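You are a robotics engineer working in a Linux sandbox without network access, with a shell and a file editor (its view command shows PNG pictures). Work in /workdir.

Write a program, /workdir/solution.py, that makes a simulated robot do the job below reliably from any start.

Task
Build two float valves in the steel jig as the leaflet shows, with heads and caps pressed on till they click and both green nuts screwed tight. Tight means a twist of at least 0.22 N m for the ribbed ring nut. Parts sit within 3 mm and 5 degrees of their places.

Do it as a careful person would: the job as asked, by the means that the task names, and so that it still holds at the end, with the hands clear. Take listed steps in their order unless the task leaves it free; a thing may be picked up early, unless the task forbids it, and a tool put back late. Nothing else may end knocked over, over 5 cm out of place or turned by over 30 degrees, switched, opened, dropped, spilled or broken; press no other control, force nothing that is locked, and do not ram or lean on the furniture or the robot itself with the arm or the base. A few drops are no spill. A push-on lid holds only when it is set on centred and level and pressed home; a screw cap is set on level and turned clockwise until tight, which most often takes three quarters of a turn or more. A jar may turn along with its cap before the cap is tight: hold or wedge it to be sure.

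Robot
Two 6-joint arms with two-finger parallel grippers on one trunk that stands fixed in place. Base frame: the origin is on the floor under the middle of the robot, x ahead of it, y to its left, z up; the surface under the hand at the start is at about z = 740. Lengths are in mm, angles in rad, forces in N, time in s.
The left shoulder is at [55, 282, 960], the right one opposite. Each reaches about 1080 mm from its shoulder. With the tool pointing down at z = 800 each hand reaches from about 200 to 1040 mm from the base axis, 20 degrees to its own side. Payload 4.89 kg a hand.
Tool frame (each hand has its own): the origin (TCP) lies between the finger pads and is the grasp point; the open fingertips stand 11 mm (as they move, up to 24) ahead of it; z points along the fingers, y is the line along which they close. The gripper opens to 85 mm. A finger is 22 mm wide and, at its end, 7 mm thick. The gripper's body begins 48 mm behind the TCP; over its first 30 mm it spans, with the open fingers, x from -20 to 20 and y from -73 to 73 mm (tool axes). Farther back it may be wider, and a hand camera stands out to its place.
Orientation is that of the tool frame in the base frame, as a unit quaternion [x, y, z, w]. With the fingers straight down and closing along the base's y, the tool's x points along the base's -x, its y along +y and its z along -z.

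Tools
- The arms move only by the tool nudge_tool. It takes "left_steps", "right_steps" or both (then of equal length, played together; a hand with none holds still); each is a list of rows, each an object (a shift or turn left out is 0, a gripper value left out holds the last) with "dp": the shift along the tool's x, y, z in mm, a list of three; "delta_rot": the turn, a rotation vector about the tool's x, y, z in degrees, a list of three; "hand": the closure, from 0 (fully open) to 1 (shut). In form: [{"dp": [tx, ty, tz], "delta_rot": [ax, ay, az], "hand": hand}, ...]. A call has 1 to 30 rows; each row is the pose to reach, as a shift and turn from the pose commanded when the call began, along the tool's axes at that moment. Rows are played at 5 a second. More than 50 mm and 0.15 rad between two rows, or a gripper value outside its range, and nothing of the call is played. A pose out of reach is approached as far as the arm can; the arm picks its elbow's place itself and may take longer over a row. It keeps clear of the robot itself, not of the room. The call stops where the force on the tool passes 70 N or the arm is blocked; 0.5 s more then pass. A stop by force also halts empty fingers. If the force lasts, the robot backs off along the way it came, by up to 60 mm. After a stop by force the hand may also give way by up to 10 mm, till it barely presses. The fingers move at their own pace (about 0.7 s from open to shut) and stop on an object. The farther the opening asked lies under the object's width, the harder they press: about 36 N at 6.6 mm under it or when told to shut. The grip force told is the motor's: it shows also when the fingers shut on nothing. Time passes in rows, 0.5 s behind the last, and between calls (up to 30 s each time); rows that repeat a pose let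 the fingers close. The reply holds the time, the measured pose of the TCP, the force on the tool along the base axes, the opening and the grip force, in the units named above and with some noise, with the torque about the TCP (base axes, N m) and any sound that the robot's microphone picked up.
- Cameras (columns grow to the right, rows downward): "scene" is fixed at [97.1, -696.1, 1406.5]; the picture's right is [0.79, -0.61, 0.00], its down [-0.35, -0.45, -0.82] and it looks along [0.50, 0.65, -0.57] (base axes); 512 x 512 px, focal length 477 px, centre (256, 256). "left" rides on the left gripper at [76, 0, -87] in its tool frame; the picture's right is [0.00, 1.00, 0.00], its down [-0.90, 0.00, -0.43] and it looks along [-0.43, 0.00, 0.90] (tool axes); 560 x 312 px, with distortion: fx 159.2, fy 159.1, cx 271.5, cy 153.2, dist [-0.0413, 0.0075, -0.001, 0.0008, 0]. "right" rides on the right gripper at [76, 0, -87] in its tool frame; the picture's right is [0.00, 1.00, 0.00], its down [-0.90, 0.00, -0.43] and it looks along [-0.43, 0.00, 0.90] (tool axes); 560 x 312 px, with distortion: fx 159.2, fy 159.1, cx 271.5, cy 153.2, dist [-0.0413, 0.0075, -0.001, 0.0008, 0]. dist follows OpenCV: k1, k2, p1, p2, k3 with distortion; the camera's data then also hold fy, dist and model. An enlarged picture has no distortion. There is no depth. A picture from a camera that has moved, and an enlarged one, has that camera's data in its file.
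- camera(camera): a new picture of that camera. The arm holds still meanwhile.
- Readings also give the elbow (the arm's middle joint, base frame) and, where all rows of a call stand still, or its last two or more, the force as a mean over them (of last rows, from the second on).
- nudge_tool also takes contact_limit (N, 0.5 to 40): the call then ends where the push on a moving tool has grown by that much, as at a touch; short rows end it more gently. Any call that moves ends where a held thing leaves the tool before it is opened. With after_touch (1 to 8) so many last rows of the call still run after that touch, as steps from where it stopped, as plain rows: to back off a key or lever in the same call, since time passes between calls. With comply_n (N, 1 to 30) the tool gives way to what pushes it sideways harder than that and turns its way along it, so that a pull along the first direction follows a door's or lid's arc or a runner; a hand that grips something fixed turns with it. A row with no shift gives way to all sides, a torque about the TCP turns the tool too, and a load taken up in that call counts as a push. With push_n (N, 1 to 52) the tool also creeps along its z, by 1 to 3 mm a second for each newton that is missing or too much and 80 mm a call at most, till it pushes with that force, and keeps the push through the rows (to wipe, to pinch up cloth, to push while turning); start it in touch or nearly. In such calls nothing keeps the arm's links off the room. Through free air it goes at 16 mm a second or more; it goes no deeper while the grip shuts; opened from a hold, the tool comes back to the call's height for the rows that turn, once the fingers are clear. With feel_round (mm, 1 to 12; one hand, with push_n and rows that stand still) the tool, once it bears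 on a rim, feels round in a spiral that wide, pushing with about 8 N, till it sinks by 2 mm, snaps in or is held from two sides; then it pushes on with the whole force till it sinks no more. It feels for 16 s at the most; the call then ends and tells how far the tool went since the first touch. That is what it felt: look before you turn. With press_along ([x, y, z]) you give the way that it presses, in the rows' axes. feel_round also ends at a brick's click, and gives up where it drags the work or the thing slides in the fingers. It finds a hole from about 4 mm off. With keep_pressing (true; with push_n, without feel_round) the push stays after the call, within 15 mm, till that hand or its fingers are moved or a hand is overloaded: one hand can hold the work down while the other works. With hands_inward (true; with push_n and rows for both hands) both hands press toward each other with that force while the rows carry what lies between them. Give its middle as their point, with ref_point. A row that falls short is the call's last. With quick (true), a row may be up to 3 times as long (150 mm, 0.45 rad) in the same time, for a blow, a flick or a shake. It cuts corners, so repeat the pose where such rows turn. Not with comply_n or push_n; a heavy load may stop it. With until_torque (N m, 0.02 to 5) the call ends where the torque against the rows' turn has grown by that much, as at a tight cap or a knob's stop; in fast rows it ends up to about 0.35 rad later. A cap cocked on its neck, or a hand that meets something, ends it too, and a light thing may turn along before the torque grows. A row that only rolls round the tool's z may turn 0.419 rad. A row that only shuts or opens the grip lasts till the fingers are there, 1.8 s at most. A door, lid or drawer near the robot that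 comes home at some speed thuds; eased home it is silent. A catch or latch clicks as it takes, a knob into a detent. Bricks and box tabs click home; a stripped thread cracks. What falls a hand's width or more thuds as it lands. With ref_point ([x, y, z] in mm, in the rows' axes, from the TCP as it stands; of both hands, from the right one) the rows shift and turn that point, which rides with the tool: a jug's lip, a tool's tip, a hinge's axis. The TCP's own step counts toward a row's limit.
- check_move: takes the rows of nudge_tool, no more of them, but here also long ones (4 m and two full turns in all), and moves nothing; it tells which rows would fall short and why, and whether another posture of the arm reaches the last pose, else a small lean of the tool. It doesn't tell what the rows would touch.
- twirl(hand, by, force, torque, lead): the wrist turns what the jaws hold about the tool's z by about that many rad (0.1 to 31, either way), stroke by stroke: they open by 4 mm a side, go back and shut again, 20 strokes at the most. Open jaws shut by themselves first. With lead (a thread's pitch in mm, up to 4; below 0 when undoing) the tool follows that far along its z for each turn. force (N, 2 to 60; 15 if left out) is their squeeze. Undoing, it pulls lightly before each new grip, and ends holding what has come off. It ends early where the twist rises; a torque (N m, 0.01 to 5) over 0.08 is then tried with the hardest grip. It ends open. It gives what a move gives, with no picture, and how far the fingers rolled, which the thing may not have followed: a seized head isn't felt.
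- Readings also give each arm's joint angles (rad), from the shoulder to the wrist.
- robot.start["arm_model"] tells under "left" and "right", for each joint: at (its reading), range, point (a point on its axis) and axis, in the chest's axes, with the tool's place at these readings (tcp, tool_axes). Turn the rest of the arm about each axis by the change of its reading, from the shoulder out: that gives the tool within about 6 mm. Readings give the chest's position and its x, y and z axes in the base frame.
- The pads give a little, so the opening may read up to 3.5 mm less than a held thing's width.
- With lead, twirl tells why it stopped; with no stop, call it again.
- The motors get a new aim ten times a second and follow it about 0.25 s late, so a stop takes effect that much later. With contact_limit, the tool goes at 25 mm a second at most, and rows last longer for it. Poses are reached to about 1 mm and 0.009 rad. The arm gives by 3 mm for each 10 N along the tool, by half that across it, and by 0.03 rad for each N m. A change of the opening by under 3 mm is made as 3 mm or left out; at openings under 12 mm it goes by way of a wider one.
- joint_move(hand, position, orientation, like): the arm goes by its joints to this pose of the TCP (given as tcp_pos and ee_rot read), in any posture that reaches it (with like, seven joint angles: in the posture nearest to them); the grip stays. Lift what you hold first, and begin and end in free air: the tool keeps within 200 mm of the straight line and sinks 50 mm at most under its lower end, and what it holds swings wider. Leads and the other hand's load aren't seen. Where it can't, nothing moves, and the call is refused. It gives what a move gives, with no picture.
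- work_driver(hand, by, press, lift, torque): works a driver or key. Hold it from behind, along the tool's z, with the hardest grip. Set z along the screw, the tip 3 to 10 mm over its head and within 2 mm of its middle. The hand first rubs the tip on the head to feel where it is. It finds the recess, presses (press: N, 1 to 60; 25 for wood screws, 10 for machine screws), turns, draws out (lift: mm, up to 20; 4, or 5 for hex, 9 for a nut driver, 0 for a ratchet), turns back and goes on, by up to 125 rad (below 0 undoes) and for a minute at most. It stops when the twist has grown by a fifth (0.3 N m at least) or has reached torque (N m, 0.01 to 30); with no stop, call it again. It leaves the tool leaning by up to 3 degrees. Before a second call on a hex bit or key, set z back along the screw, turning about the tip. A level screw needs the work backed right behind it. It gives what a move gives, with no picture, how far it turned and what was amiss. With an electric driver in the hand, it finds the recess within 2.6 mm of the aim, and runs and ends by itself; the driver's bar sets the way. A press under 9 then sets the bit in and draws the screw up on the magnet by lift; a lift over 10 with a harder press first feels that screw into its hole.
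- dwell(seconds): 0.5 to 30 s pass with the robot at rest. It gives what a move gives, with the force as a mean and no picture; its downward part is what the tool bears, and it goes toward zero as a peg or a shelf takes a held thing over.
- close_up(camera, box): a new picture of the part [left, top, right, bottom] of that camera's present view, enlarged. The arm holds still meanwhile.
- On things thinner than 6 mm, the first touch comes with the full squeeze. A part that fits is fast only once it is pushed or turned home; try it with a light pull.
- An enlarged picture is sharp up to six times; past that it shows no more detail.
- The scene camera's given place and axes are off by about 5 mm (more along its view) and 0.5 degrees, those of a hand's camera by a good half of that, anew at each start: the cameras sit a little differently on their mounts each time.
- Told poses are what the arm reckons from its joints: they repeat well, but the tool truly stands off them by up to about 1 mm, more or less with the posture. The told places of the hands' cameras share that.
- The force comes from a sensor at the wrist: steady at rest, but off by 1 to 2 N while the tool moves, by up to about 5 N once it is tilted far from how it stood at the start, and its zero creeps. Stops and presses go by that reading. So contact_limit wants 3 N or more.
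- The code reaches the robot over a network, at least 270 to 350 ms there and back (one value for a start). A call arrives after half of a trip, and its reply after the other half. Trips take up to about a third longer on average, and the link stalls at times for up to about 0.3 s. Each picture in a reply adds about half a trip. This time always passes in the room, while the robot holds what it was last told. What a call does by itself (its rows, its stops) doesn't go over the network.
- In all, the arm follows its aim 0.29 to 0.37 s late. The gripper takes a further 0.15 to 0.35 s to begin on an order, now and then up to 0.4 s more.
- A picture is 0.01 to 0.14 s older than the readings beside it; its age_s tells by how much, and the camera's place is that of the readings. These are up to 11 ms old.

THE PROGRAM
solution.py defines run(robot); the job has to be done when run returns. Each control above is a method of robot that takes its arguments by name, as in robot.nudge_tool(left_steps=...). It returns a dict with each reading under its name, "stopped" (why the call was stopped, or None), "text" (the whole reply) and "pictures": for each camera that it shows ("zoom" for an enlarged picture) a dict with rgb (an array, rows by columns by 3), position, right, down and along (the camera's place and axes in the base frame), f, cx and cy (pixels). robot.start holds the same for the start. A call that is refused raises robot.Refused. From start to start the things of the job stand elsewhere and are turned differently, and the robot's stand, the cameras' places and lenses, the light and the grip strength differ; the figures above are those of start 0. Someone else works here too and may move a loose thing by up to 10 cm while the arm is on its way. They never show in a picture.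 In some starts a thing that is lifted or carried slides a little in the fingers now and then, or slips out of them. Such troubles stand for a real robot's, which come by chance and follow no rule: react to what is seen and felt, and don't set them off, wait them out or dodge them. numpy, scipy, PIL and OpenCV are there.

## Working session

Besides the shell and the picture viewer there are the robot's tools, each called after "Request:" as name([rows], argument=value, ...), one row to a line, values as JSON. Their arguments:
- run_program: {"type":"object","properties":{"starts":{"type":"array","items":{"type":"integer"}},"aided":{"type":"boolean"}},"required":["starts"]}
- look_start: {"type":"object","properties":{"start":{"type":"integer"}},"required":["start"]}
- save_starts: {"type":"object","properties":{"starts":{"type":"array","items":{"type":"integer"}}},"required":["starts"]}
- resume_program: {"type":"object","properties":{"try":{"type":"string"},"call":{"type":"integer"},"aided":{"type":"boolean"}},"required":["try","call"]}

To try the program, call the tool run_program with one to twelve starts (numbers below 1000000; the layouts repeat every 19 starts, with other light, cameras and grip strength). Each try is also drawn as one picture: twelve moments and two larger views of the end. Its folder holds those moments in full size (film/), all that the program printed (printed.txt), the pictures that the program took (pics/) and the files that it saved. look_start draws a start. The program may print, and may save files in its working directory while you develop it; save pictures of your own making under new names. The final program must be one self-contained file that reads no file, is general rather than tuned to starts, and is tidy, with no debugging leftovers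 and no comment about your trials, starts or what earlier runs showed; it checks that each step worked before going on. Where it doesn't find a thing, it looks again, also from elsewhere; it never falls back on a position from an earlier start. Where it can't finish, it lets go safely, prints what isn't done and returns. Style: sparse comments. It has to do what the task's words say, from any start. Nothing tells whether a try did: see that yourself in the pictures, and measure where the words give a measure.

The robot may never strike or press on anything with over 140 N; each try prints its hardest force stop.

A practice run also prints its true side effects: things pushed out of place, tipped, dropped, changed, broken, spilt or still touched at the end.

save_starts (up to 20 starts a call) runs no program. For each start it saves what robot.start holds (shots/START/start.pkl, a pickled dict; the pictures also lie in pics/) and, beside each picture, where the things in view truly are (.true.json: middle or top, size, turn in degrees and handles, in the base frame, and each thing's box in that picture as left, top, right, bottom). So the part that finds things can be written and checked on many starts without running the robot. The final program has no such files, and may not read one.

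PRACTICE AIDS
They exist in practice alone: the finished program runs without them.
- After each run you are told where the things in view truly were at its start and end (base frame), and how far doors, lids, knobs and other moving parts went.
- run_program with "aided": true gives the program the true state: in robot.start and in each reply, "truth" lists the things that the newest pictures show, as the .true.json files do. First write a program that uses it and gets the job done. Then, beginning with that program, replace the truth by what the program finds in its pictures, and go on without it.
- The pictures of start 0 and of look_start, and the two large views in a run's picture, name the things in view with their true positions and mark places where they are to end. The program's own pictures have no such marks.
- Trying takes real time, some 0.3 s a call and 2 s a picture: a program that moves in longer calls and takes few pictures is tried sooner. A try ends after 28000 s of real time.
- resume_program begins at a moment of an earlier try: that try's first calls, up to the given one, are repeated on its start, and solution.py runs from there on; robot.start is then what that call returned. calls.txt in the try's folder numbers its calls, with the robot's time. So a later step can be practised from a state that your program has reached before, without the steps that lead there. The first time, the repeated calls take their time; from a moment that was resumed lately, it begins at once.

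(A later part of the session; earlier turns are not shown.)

View /tmp/a.png

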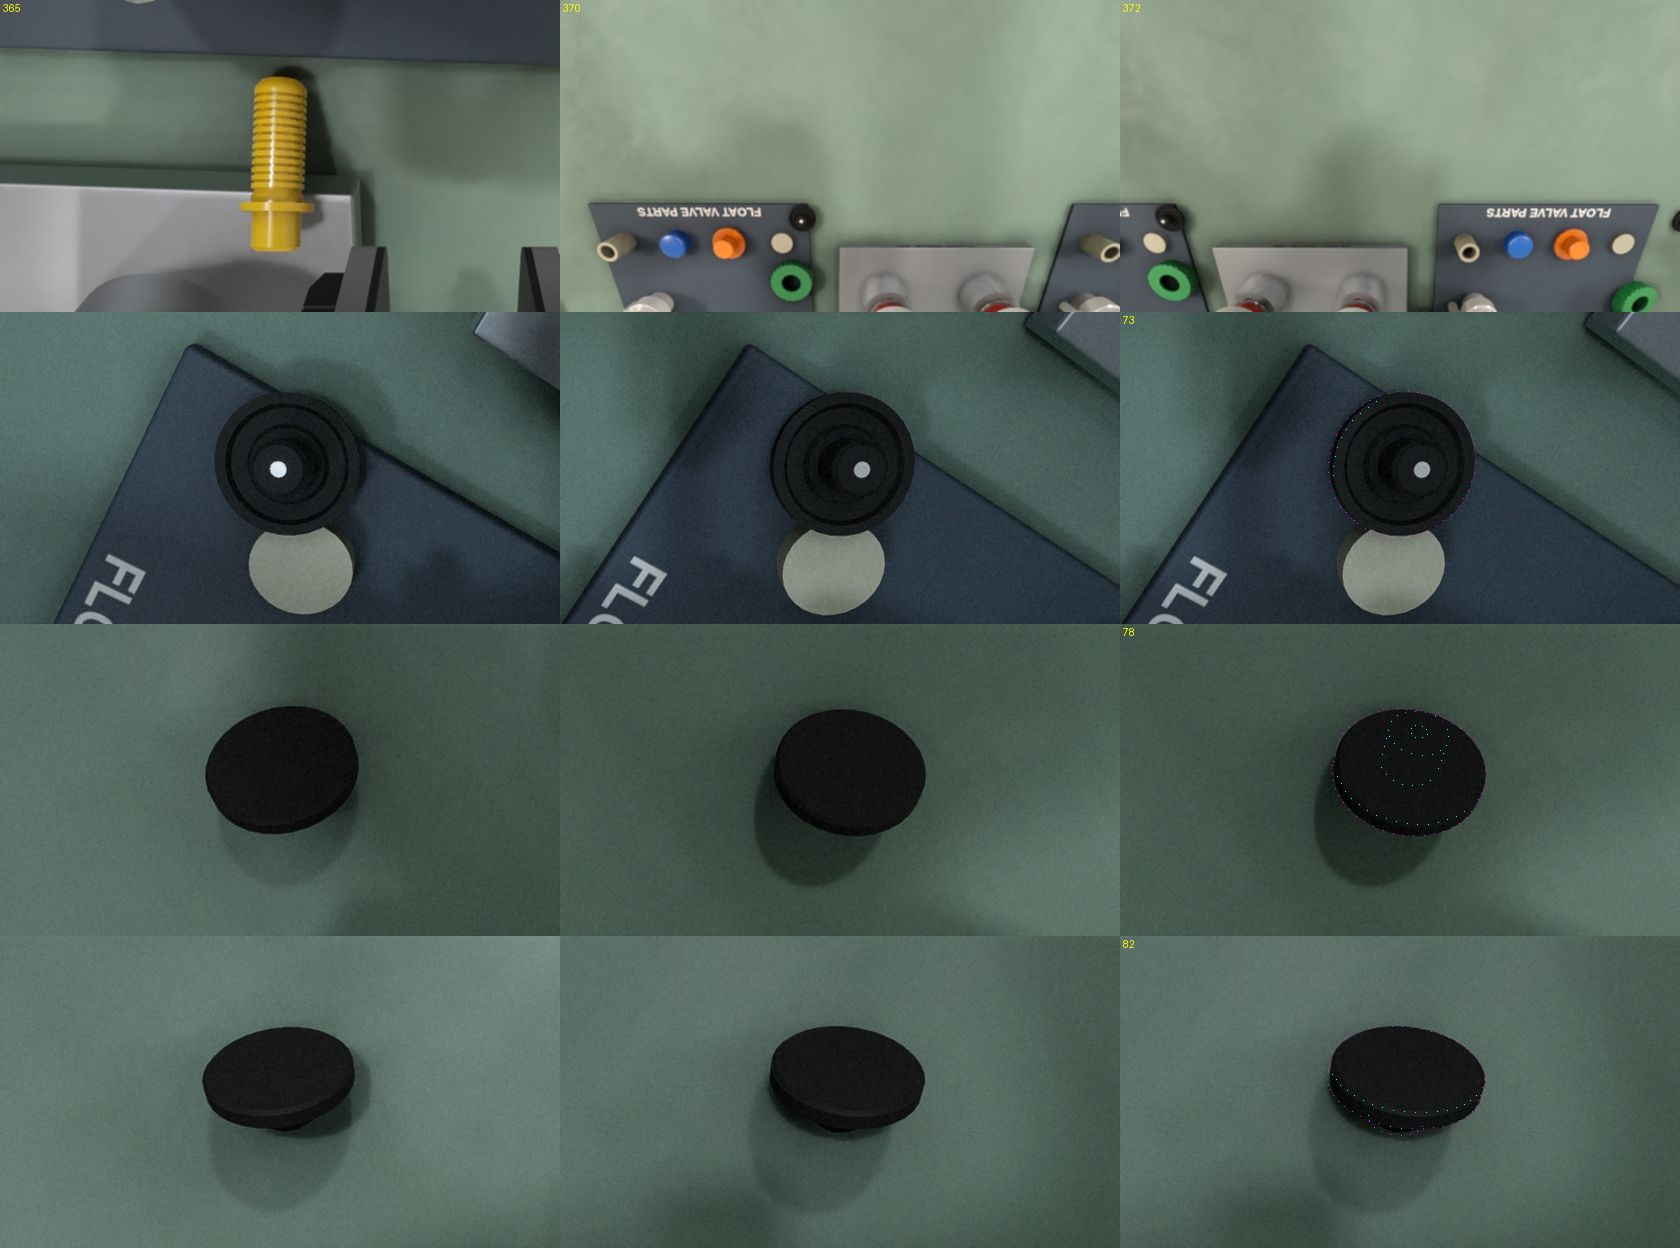

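```bash
cd /workdir && wc -l src/*.py && cat src/10_base.py src/15_shapes.py
```

```text
  134 src/10_base.py
  219 src/15_shapes.py
   87 src/20_view.py
  188 src/25_fit.py
  302 src/30_find.py
  215 src/40_hand.py
  156 src/50_plan.py
  168 src/55_bench.py
  442 src/60_job.py
 1911 total
"""Builds two float valves in the steel jig, as the leaflet shows."""
from collections import namedtuple
from functools import cached_property, lru_cache
from itertools import cycle, product

import cv2
import numpy as np
from scipy.spatial import cKDTree
from scipy.spatial.transform import Rotation

X, Y, Z = np.eye(3)
DOWN = np.diag([-1.0, 1.0, -1.0])
TABLE, MAT, PLATE_TOP, JIG_TOP = 740.0, 746.0, 750.0, 800.0
norm = np.linalg.norm

# Hue and its tolerance, then where saturation and brightness fade in and out.
COLOURS = {
    "red": (-1, 7, (0.22, 0.38, 2, 3), (0.1, 0.2, 8, 9)),
    "orange": (22, 8, (0.24, 0.38, 2, 3), (0.2, 0.35, 8, 9)),
    "yellow": (46, 8, (0.4, 0.55, 2, 3), (0.2, 0.35, 8, 9)),
    "green": (135, 20, (0.28, 0.42, 2, 3), (0.1, 0.2, 8, 9)),
    "blue": (218, 14, (0.38, 0.55, 2, 3), (0.1, 0.2, 8, 9)),
    "beige": (45, 18, (0.08, 0.13, 0.42, 0.55), (0.2, 0.35, 8, 9)),
    "pale": (0, 180, (-2, -1, 0.08, 0.135), (0.3, 0.45, 8, 9)),
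    "black": (0, 180, (-2, -1, 0.13, 0.24), (-2, -1, 0.25, 0.38)),
}


class Trouble(Exception):
    """A step went wrong and may be tried again."""


class OutOfReach(Trouble):
    """A move was not begun, as there is no way for it."""


class Lost(Trouble):
    """Things near a place are not where they were thought to be."""

    def __init__(self, why, place):
        super().__init__(why)
        self.place = place


class Slipped(Lost):
    """A part has left the fingers."""

    def __init__(self, thing):
        super().__init__(f"the {thing.shape.name} slipped from the fingers", thing.middle)
        self.thing = thing


def unit(v):
    v = np.asarray(v, float)
    return v / np.maximum(norm(v, axis=-1, keepdims=True), 1e-9)


def dot(a, b):
    return np.einsum("...i,...i", a, b)


def turn(axis, degrees):
    return cv2.Rodrigues(unit(axis) * np.radians(degrees))[0]


def spin(vector):
    return cv2.Rodrigues(np.asarray(vector, float))[0]


def rotvec(R):
    return Rotation.from_matrix(R).as_rotvec()


def angle(a, b):
    return np.degrees(np.arctan2(norm(np.cross(a, b)), np.dot(a, b)))


def swing(a, b):
    """The smallest rotation that takes direction a to b."""
    axis = np.cross(a, b)
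    if norm(axis) < 1e-6:
        axis = np.cross(a, X if abs(a[0]) < 0.9 else Y)
    return turn(axis, angle(a, b))


def down(yaw):
    """The tool pointing down; at yaw 0 its camera is on the robot's side."""
    return turn(Z, yaw) @ DOWN


def heading(v):
    return np.degrees(np.arctan2(v[1], v[0]))


def wrap(degrees, period=360):
    return (degrees + period / 2) % period - period / 2


def ramp(x, low, high):
    return np.clip((x - low) / (high - low), 0, 1)


class Pose:
    def __init__(self, p, R=np.eye(3)):
        self.p, self.R = np.array(p, float), np.array(R, float)

    def __matmul__(self, other):
        if isinstance(other, Pose):
            return Pose(self.p + self.R @ other.p, self.R @ other.R)
        return np.asarray(other, float) @ self.R.T + self.p

    def back(self, by):
        return Pose(self.p - by * self.axis, self.R)

    def inv(self):
        return Pose(-self.R.T @ self.p, self.R.T)

    def shifted(self, by):
        return Pose(self.p + by, self.R)

    def turned(self, R, about):
        return Pose(about + R @ (self.p - about), R @ self.R)

    @property
    def axis(self):
        return self.R[:, 2]


MOUNT = Pose([76, 0, -87], turn(Y, -25.44) @ turn(Z, 90))


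def tip_ahead(opening):
    """How far the fingertips stand ahead of the TCP."""
    return 11 + 0.93 * (np.sqrt(57.1 ** 2 - (opening / 2 - 5) ** 2) - 43)


def circle(count):
    around = (np.arange(count) + 0.5) * 2 * np.pi / count
    return np.c_[np.cos(around), np.sin(around), np.zeros(count)]


def line(a, b, step):
    count = max(1, int(norm(np.subtract(b, a)) / step + 0.5))
    return a + np.outer((np.arange(count) + 0.5) / count, np.subtract(b, a))


def edge_rows(points, tangents, outward, play):
    """Rows of: place, direction, the way out of the body (zero on a crease), likely error."""
    rows = np.zeros((len(points), 10))
    rows[:, :3], rows[:, 3:6], rows[:, 6:9], rows[:, 9] = points, tangents, outward, play
    return rows


class Turned:
    """A body of revolution, from the corners (radius, height, chamfer) of its section."""
    CELL = 0.2

    def __init__(self, name, colour, corners, lines=(), vague=(0, 0)):
        self.name, self.colour, self.lines, self.vague = name, colour, lines, vague
        plain, section = np.array([corner[:2] for corner in corners], float), []
        for i, corner in enumerate(corners):
            ways = (plain[i - 1], plain[(i + 1) % len(plain)]) if corner[2:] else (plain[i],)
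            section += [plain[i] + unit(way - plain[i]) * sum(corner[2:]) for way in ways]
        self.section = np.array(section)
        self.sides = np.roll(self.section, -1, 0) - self.section
        self.radius, self.height = self.section.max(0)
        self.middle = Z * self.height / 2
        self.size = np.hypot(self.radius, self.height / 2)

    @cached_property
    def field(self):
        r, z = np.meshgrid(np.arange(0, self.radius + 12, self.CELL), np.arange(-12, self.height + 12, self.CELL))
        at, gap, inside = np.dstack([r, z]), np.inf, False
        for a, side in zip(self.section, self.sides):
            if a[0] or side[0]:
                along = np.clip(dot(at - a, side) / dot(side, side), 0, 1)
                gap = np.minimum(gap, norm(at - a - along[..., None] * side, axis=-1))
                if side[1]:
                    crosses = (z > a[1]) != (z > a[1] + side[1])
                    inside ^= crosses & (r < a[0] + side[0] * (z - a[1]) / side[1])
        return np.where(inside, -gap, gap).astype(np.float32)

    def distance(self, points):
        column = np.hypot(points[..., 0], points[..., 1]) / self.CELL
        row = (points[..., 2] + 12) / self.CELL
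        i, j = np.clip(row, 0, len(self.field) - 1), np.minimum(column, self.field.shape[1] - 1)
        beyond = np.hypot(row - i, column - j) * self.CELL
        return self.field[(i + 0.5).astype(int), (j + 0.5).astype(int)] + beyond

    @cached_property
    def cloud(self):
        rings = [point for a, side in zip(self.section, self.sides) for point in [a, *line(a, a + side, 3)]]
        return np.vstack([circle(int(2 * r) + 1) * r + Z * z for r, z in rings])

    def edges(self, eye):
        normals = unit(self.sides[:, ::-1] * [1, -1])
        lengths = norm(self.sides, axis=1)
        rows = []
        for i, (r, z) in enumerate(self.section):
            if r > 0 and not self.vague[0] < z < self.vague[1]:
                out = circle(int(np.clip(3 * r, 16, 64)))
                points = out * r + Z * z
                before, after = (out * n[0] + Z * n[1] for n in (normals[i - 1], normals[i]))
                a, b = dot(before, unit(eye - points)), dot(after, unit(eye - points))
                convex = dot(self.sides[i - 1], normals[i]) > 0
                rim = (a * b < 0) & convex
                play = 0.45 if min(lengths[i - 1], lengths[i]) < 2.5 else 0.25
                found = edge_rows(points, np.cross(Z, out), (before + after) * rim[:, None], np.where(rim, 0.12, play))
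                rows.append(found[rim | (np.minimum(a, b) > 0.22)])
            n = normals[i]
            cosine = (n[0] * r + n[1] * (z - eye[2])) / (n[0] * np.hypot(*eye[:2]) + 1e-9)
            if lengths[i] > 2.5 and n[0] > 0.1 and abs(cosine) < 1:
                steps = line(self.section[i], self.section[i] + self.sides[i], 2.5)
                for sign in (1, -1):
                    out = turn(Z, heading(eye) + sign * np.degrees(np.arccos(cosine))) @ X
                    rows.append(edge_rows(steps[:, :1] * out + steps[:, 1:] * Z, n[0] * Z - n[1] * out,
                                          n[0] * out + n[1] * Z, 0.12))
        rows += [edge_rows(line(a, b, 2), unit(b - a), 0, 0.15) for a, b in self.lines]
        return np.vstack(rows)


class Head(Turned):
    """The valve's head: a turned body with a bent spout on its x side."""
    BORE = 5.5
    PATH = np.array([[20, 0, 29], [25.5, 0, 28.6], [28.3, 0, 26.3], [29, 0, 23], [29, 0, 5.8]])

    def __init__(self, *section, **details):
        super().__init__(*section, **details)
        self.size += 8

    def distance(self, points):
        gap = np.inf
        for a, b in zip(self.PATH, self.PATH[1:]):
            along = np.clip(dot(points - a, b - a) / dot(b - a, b - a), 0, 1)
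            gap = np.minimum(gap, norm(points - a - along[..., None] * (b - a), axis=-1))
        spout = np.maximum(gap - self.BORE, self.PATH[-1, 2] - points[..., 2])
        return np.minimum(super().distance(points), spout)

    @cached_property
    def cloud(self):
        rings = [centre + circle(12) @ swing(Z, unit(b - a)).T * self.BORE
                 for a, b in zip(self.PATH, self.PATH[1:]) for centre in [*line(a, b, 3), b]]
        return np.vstack([super().cloud, *rings])

    def edges(self, eye):
        rows = [super().edges(eye)]
        for a, b in zip(self.PATH, self.PATH[1:]):
            centres = line(a, b, 1.5)
            across = unit(np.cross(b - a, eye - centres))
            rows += [edge_rows(centres + out * self.BORE, unit(b - a), out, 0.15) for out in (across, -across)]
        out = circle(20)
        end = self.PATH[-1] + out * self.BORE
        rim = dot(out, eye - end) * dot(-Z, eye - end) < 0
        return np.vstack(rows + [edge_rows(end, np.cross(Z, out), out - Z, 0.15)[rim]])


class Blocks:
    """A body made of boxes, each given by two corners."""

    def __init__(self, boxes):
        boxes = np.sort(np.array(boxes, float), axis=1)
        self.centres, self.halves = boxes.mean(1), (boxes[:, 1] - boxes[:, 0]) / 2
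        low, high = boxes[:, 0].min(0), boxes[:, 1].max(0)
        self.middle, self.size = (low + high) / 2, norm(high - low) / 2

    def distance(self, points):
        gap = np.inf
        for centre, half in zip(self.centres, self.halves):
            x, y, z = (np.abs(points[..., k] - centre[k]) - half[k] for k in range(3))
            outside = np.sqrt(np.maximum(x, 0) ** 2 + np.maximum(y, 0) ** 2 + np.maximum(z, 0) ** 2)
            gap = np.minimum(gap, outside + np.minimum(np.maximum(np.maximum(x, y), z), 0))
        return gap

    @cached_property
    def cloud(self):
        points = []
        for centre, half in zip(self.centres, self.halves):
            grid = np.stack(np.meshgrid(*(np.linspace(-1, 1, int(h / 3) + 2) for h in half)), -1).reshape(-1, 3)
            points.append(centre + half * grid[np.abs(grid).max(1) == 1])
        return np.vstack(points)


class Sheet(Blocks):
    """A board that stretches along x from the middle of its lower edge."""

    def __init__(self, colour, length, width, thickness):
        super().__init__([[(0, -width / 2, -thickness), (length, width / 2, 0)]])
        self.colour = colour
        self.corners = np.array([[0, -0.5, 0], [0, 0.5, 0], [1, 0.5, 0], [1, -0.5, 0]]) * [length, width, 0]

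    def edges(self, eye):
        return np.vstack([edge_rows(line(a, b, 5), unit(b - a), np.cross(Z, unit(b - a)), 0.3)
                          for a, b in zip(self.corners, np.roll(self.corners, -1, 0))])


class Group:
    """Shapes that are fixed to each other, each at its pose."""

    def __init__(self, colour, *members):
        self.colour, self.members = colour, members
        self.cloud = np.vstack([pose @ shape.cloud for shape, pose in members])
        self.middle = (self.cloud.min(0) + self.cloud.max(0)) / 2
        self.size = norm(self.cloud - self.middle, axis=1).max()

    def distance(self, points):
        return np.min([shape.distance(pose.inv() @ points) for shape, pose in self.members], axis=0)

    def edges(self, eye):
        rows = []
        for shape, pose in self.members:
            own = shape.edges(pose.inv() @ eye)
            rows.append(edge_rows(pose @ own[:, :3], own[:, 3:6] @ pose.R.T, own[:, 6:9] @ pose.R.T, own[:, 9]))
        return np.vstack(rows)


@lru_cache(maxsize=None)
def gripper(opening, whole=True):
    """The fingers at an opening in whole mm; with `whole`, also the palm, camera and wrist."""
    h, t = opening / 2, tip_ahead(opening)
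    finger = [[(-11, h, t - 37.5), (11, h + 7, t)], [(-8, h + 7, t - 45), (8, h + 14.5, t - 6)],
              [(-14, h + 7, t - 56), (14, h + 24, t - 36)], [(-14, h + 7, t - 70), (14, h + 33, t - 45)]]
    body = []
    if whole:
        finger += [[(-19.5, h + 1, t - 62), (19.5, h + 16, t - 40)], [(-20, 0, -100), (20, min(h + 42, 73), -48)]]
        body = [[(-38, -38, -170), (38, 38, -88)], [(30, -14, -120), (101, 14, -82)]]
    return Blocks(finger + [np.array(box) * [1, -1, 1] for box in finger] + body)


def polygon(radius, z, count):
    corners = circle(count) @ turn(Z, 180 / count).T * radius + Z * z
    return list(zip(corners, np.roll(corners, 1, 0)))


TUBE = Turned("tube", "pale", [(8, 0), (10.4, 0, 1), (10.4, 36), (16.2, 36), (16.2, 46), (20, 46), (20, 49, 0.6),
                               (11, 49), (11, 170), (8, 170)], vague=(30, 45))
COLLAR = Turned("collar", "red", [(11.75, 0, 1), (16.9, 0, 1), (16.9, 24, 1), (11.75, 24, 1)])
GUARD = Turned("guard", "pale", [(11.75, 0, 1), (28.5, 0, 1.8), (28.5, 36), (26.3, 36), (26.3, 3.5), (11.75, 3.5)])
FLOAT = Turned("float", "blue", [(12.25, 0), (24.3, 0, 2), (24.3, 50, 2), (12.25, 50)])
FILTER = Turned("filter", "yellow", [(0, 0), (6.6, 0, 2), (6.6, 32), (9, 32), (9, 34), (6.2, 34), (6.2, 44, 0.7), (0, 44)])
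HEAD = Head("head", "pale", [(11.3, 0, 1.2), (14.9, 0), (14.9, 15.4), (21, 19.4), (21, 37.7), (20, 37.7), (20, 52, 0.8),
                              (16.7, 52, 0.8), (16.7, 43), (0, 43), (0, 31), (11.3, 31)], vague=(38, 44))
DIAPHRAGM = Turned("diaphragm", "black", [(0, 0), (15.9, 0), (15.9, 4), (6, 4), (6, 13.7), (0, 13.7)], polygon(1.85, 14, 8))
INSERT = Turned("insert", "orange", [(7, 0, 1), (16, 0, 1), (16, 5), (18.5, 5), (18.5, 8), (11, 8), (11, 27, 0.8),
                                     (0, 27), (0, 12), (7, 12)])
NUT = Turned("nut", "green", [(20.5, 0), (24.7, 0), (24.7, 16, 0.8), (12, 16), (12, 13), (20.5, 13)])
CAP = Turned("cap", "blue", [(11.2, 0, 1), (14.4, 0), (14.4, 16, 2), (0, 16), (0, 13), (11.2, 13)])
SOCKET = Turned("socket", "pale", [(0, 0), (27, 0), (27, 52), (0, 52)], polygon(20.25, 52.01, 6), vague=(-1, 1))
SOCKETS = Group("pale", (SOCKET, Pose([0, 60, -52])), (SOCKET, Pose([0, -60, -52])))
PLATE = Sheet("pale", 120, 230, 10)
LEAFLET = Sheet("pale", 297, 420, 4)
HOLDERS = [Turned("holder", "beige", [(bore, 0), (r, 0), (r, h), (bore, h)])
           for bore, r, h in ((11.2, 17, 38), (7, 11, 34), (0, 12, 6), (0, 10, 10), (0, 6.5, 6))]
PARTS = TUBE, COLLAR, GUARD, FLOAT, FILTER, HEAD, DIAPHRAGM, INSERT, NUT, CAP
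```

```bash
cd /workdir && cat src/20_view.py src/25_fit.py
```

```text
class View:
    """An enlarged picture of a hand's camera."""

    def __init__(self, picture, hand):
        self.hand, self.opening = hand, hand.opening
        self.rgb = np.asarray(picture["rgb"])
        self.size = np.array(self.rgb.shape[1::-1])
        self.f, self.centre = picture["f"], np.array([picture["cx"], picture["cy"]]) - 0.5
        axes = np.array([picture["right"], picture["down"], picture["along"]]).T
        self.tool = Pose(picture["position"] + hand.shift, Rotation.from_matrix(axes).as_matrix()) @ MOUNT.inv()
        note_view(self, picture)
        self.shares = {}

    @property
    def camera(self):
        return self.tool @ self.hand.mount

    def project(self, points):
        local = self.camera.inv() @ points
        return self.f * local[..., :2] / np.maximum(local[..., 2:], 1) + self.centre

    def shows(self, points, margin=2):
        pixels = self.project(points)
        return ((pixels > margin) & (pixels < self.size - 1 - margin)).all(-1)

    def footprint(self, z):
        """Where the picture's corners lie on a level plane."""
        camera = self.camera
        rays = np.c_[(np.array([[0, 0], [0, 1], [1, 0], [1, 1]]) * self.size - self.centre) / self.f, np.ones(4)] @ camera.R.T
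        return camera.p[:2] + rays[:, :2] * (camera.p[2] - z) / np.maximum(-rays[:, 2:], 0.01)

    def flatten(self, image, origin, step, size, **options):
        """The picture laid onto a level grid that begins at `origin`."""
        back = self.camera.inv()
        lens = np.array([[self.f, 0, self.centre[0]], [0, self.f, self.centre[1]], [0, 0, 1]])
        H = lens @ np.c_[back.R[:, :2] * step, back @ origin]
        return cv2.warpPerspective(image, H, tuple(size), flags=cv2.INTER_LINEAR | cv2.WARP_INVERSE_MAP, **options)

    def covered(self, things):
        """1 at the pixels that show one of these convex things."""
        mask = np.zeros(self.size[::-1], np.float32)
        for thing in things:
            ahead = thing.cloud[(self.camera.inv() @ thing.cloud)[:, 2] > 20]
            if len(ahead):
                cv2.fillConvexPoly(mask, cv2.convexHull(self.project(ahead).round().astype(np.int32)), 1)
        return cv2.dilate(mask, np.ones((5, 5)))

    @cached_property
    def balanced(self):
        return cv2.GaussianBlur((self.rgb * self.hand.balance).astype(np.float32), (0, 0), 0.7)

    @cached_property
    def hsv(self):
        return cv2.split(cv2.cvtColor(cv2.GaussianBlur(self.balanced, (0, 0), 0.7), cv2.COLOR_RGB2HSV))

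    @cached_property
    def tones(self):
        """Lightness and two colour axes, in which equal steps are about equally plain."""
        r, g, b = cv2.split(np.log(self.balanced + 0.25))
        return cv2.merge([(r + g + b) / 3, 1.5 * (r - g), 1.2 * ((r + g) / 2 - b)])

    def share(self, colour):
        """How well each pixel fits a colour, from 0 to 1."""
        if colour not in self.shares:
            hue, saturation, value = self.hsv
            middle, width, saturations, values = COLOURS[colour]
            fits = ramp(np.abs(wrap(hue - middle)), width + 6, width)
            for x, (a, b, c, d) in ((saturation, saturations), (value, values)):
                fits = fits * ramp(x, a, b) * ramp(x, d, c)
            self.shares[colour] = fits.astype(np.float32)
        return self.shares[colour]

    def white_balance(self):
        """Gains that make the brightest greys neutral and the bench top's green 1."""
        pixels = cv2.GaussianBlur(self.rgb.astype(np.float32), (0, 0), 1.5).reshape(-1, 3)
        greys = pixels[np.ptp(pixels, axis=1) < 0.2 * pixels.max(1)]
        white = greys[greys.sum(1) > np.percentile(greys.sum(1), 95)].mean(0)
        r, g, b = (pixels / white).T
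        return 1 / white / np.median(g[(g > 1.06 * r) & (g > 1.04 * b)])


def sample(image, pixels):
    flat = pixels.reshape(-1, pixels.shape[-2], 2).astype(np.float32)
    found = cv2.remap(image, flat, None, cv2.INTER_LINEAR, borderMode=cv2.BORDER_REPLICATE)
    return found.reshape(pixels.shape[:-1] + image.shape[2:])


class Thing:
    def __init__(self, shape, pose):
        self.shape, self.pose = shape, pose
        self.support = self.expected = self.latest = 0

    @property
    def middle(self):
        return self.pose @ self.shape.middle

    @property
    def top(self):
        return self.pose @ (Z * self.shape.height)

    @property
    def cloud(self):
        return self.pose @ self.shape.cloud

    @property
    def tilt(self):
        return angle(self.pose.axis, Z)

    @property
    def yaw(self):
        return heading(self.pose.R[:, 0])

    def copy(self):
        return Thing(self.shape, self.pose)

    def stood_on(self, point):
        return Thing(self.shape, Pose(point, turn(Z, self.yaw)))

    def distance(self, points):
        return self.shape.distance(self.pose.inv() @ points)

    def neighbours(self, things):
        return [other for other in things if other is not self and other.distance(self.middle) < self.shape.size + 50]

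    def nearest(self, points, rays, begin, step):
        """How near to the body, or how deep into it, each ray from a point comes."""
        along = dot(self.middle - points, rays)
        half = np.sqrt(np.maximum(self.shape.size ** 2 + along ** 2 - norm(self.middle - points, axis=1) ** 2, 0))
        first = np.maximum(along - half, begin)
        meets = along + half > first
        gaps = np.full(len(points), np.inf)
        if meets.any():
            back = self.pose.inv()
            steps = first[meets, None] + np.arange(0, (along + half - first)[meets].max(), step)
            local = (back @ points[meets])[:, None] + (rays[meets] @ back.R.T)[:, None] * steps[..., None]
            gaps[meets] = self.shape.distance(local.astype(np.float32)).min(1)
        return gaps


class Edges:
    """The edges of a thing that a view should show."""

    def __init__(self, thing, view, others):
        self.thing, self.view = thing, view
        eye = view.camera.p
        rows = thing.shape.edges(thing.pose.inv() @ eye)
        rows = rows[view.shows(thing.pose @ rows[:, :3], 5)]
        fingers = Thing(gripper(round(view.opening), False), view.tool)
        for body, depth, step in [(thing, -0.35, 1), (fingers, 0.8, 4)] + [(other, 0.3, 2) for other in others]:
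            points = thing.pose @ rows[:, :3]
            rows = rows[body.nearest(points, unit(eye - points), 0.5, step) > depth]
        self.points, self.tangents, outward, self.play = rows[:, :3], rows[:, 3:6], rows[:, 6:9], rows[:, 9]
        points = thing.pose @ self.points
        across = unit(np.cross(points - eye, self.tangents @ thing.pose.R.T))
        side = np.sign(dot(across, outward @ thing.pose.R.T))
        across *= np.where(side < 0, -1, 1)[:, None]
        beside = points + across
        self.outline = (side != 0) & (thing.nearest(beside, unit(beside - eye), -2 * thing.shape.size, 1.5) > 0)
        self.across = across @ thing.pose.R

    def __len__(self):
        return len(self.points)

    def contrast(self, shifts):
        """How plainly the edges show, for each shift of the thing."""
        view, pose = self.view, self.thing.pose
        points = pose @ self.points + shifts[:, None]
        inner, outer = (view.project(points + k * self.across @ pose.R.T) for k in (-0.9, 0.9))
        step = norm(sample(view.tones, inner) - sample(view.tones, outer), axis=-1)
        share = view.share(self.thing.shape.colour)
        drop = np.maximum(sample(share, inner) - sample(share, outer), 0)
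        return (step / (step + 0.1) + drop * self.outline).sum(1)

    def match(self, reach):
        """Looks for each edge up to `reach` mm beside its place."""
        view, pose = self.view, self.thing.pose
        points = pose @ self.points
        pixels = view.project(points)
        along = unit(view.project(pose @ (self.points + 0.1 * self.tangents)) - pixels)
        normals = along[:, ::-1] * [1, -1]
        scale = dot(view.project(pose @ (self.points + self.across)) - pixels, normals)
        self.normals, self.scale = normals * np.sign(scale)[:, None], np.maximum(np.abs(scale), 0.2)
        self.width = np.maximum(reach * self.scale, 1.8)
        offsets = np.arange(-np.ceil(self.width.max()) - 3, np.ceil(self.width.max()) + 4)
        lines = pixels[:, None] + self.normals[:, None] * offsets[:, None]
        tones = sum(sample(view.tones, lines + k * along[:, None]) for k in (-1.5, 0, 1.5)) / 3
        steps = norm(tones[:, 2:] - tones[:, :-2], axis=-1)
        before, step, after = steps[:, :-2], steps[:, 1:-1], steps[:, 2:]
        share = sample(view.share(self.thing.shape.colour), lines)
        inside = np.maximum(share[:, :-4], share[:, 1:-3])
        drop = np.clip(inside - share[:, 4:], 0, 1)
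        fitting = np.where(self.outline[:, None], 0.15 + 0.25 * inside + 0.6 * drop, 1)
        offsets = offsets[2:-2] + np.clip((after - before) / (2 * np.maximum(2 * step - before - after, 1e-6)), -1, 1)
        plain = ramp(step, 0.012, 0.05) * (step >= before) * (step > after)
        merit = plain * fitting * step / (step + 0.08) * np.exp(-(offsets / self.width[:, None]) ** 2)
        best = np.arange(len(points)), merit.argmax(1)
        self.goals = pixels + self.normals * offsets[best][:, None]
        self.trust = plain[best] * np.sqrt(fitting[best]) * (np.abs(offsets[best]) < 1.3 * self.width)

    def misses(self):
        return dot(self.goals - self.view.project(self.thing.pose @ self.points), self.normals)

    def equations(self):
        """Weighted misses, and how they change with the thing's pose and with the camera's."""
        camera, points = self.view.camera, self.thing.pose @ self.points
        local = camera.inv() @ points
        pull = np.c_[self.normals, -dot(self.normals, local[:, :2]) / local[:, 2]] * self.view.f / local[:, 2:]
        world = pull @ camera.R.T
        misses = self.misses()
        weights = self.trust / np.hypot(0.35, self.play * self.scale) / (1 + (2.2 * misses / self.width) ** 2)
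        weights *= 0.4 / np.sqrt(1 + len(self) / 200)
        slopes = np.c_[world, np.cross(points - self.thing.middle, world), -pull, -np.cross(local, pull)]
        return slopes * weights[:, None], misses * weights

    def support(self):
        near = np.exp(-(self.misses() / np.hypot(1.1, 2 * self.play * self.scale)) ** 2) * self.trust
        weights = np.where(self.outline, 1, 0.5)
        return near @ weights, weights.sum()


def slide(thing, views, shifts, others=()):
    """Moves a thing by that one of the shifts which suits the views best."""
    seen = [edges for edges in (Edges(thing, view, others) for view in views) if len(edges)]
    if seen:
        thing.pose = thing.pose.shifted(shifts[sum(edges.contrast(shifts) for edges in seen).argmax()])
    return thing


def plainness(thing, views, others, usual=0.6):
    """How much plainer than usual a thing's edges show, in sum."""
    seen = [Edges(thing, view, others) for view in views]
    return sum(edges.contrast(np.zeros((1, 3)))[0] - usual * len(edges) for edges in seen if len(edges))


def grid(*spans):
    return np.stack(np.meshgrid(*spans), -1).reshape(-1, len(spans)).astype(float)


def level_shifts(reach):
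    span = np.arange(-reach, reach + 0.1, 1.2)
    return grid(span, span, [0])


def fit(thing, views, others=(), reach=5, freedom=(10, 10, 10, 20, 20, 20), frame=np.eye(3), remount=None):
    """Moves a thing till its edges lie on those in the views. `freedom` tells in mm and degrees
    how far it may be off along the axes of `frame`; `remount` also adjusts that hand's camera."""
    firmness = 1 / np.r_[freedom[:3], np.radians(freedom[3:]), [3] * 3, np.radians([0.4] * 3)]
    axes = np.eye(12)
    axes[:3, :3] = axes[3:6, 3:6] = frame.T
    count = 12 if remount else 6
    prior = (firmness[:, None] * axes)[:count, :count]
    moved, seen = np.zeros(count), []
    reaches = [reach] + [r for r in (9, 6, 4, 2.5, 1.5) if r <= reach] + [0.9, 0.9]
    for stage, reach in enumerate(reaches):
        if stage % 2 == 0:
            seen = [edges for edges in (Edges(thing, view, others) for view in views) if len(edges) > 8]
        if not seen:
            thing.support = thing.latest = 0
            return thing
        for edges in seen:
            edges.match(reach)
        for _ in range(3):
            slopes, misses = (np.concatenate(part) for part in zip(*(edges.equations() for edges in seen)))
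            slopes = slopes[:, :count]
            step = np.linalg.solve(slopes.T @ slopes + prior.T @ prior, slopes.T @ misses - prior.T @ prior @ moved)
            moved += step
            thing.pose = thing.pose.turned(spin(step[3:6]), thing.middle).shifted(step[:3])
            if remount:
                remount.mount = remount.mount @ Pose(step[6:9], spin(step[9:]))
    found, expected = np.transpose([edges.support() for edges in seen])
    thing.expected = expected.sum()
    thing.support, thing.latest = found.sum() / (thing.expected + 5), found[-1] / (expected[-1] + 5)
    return thing
```

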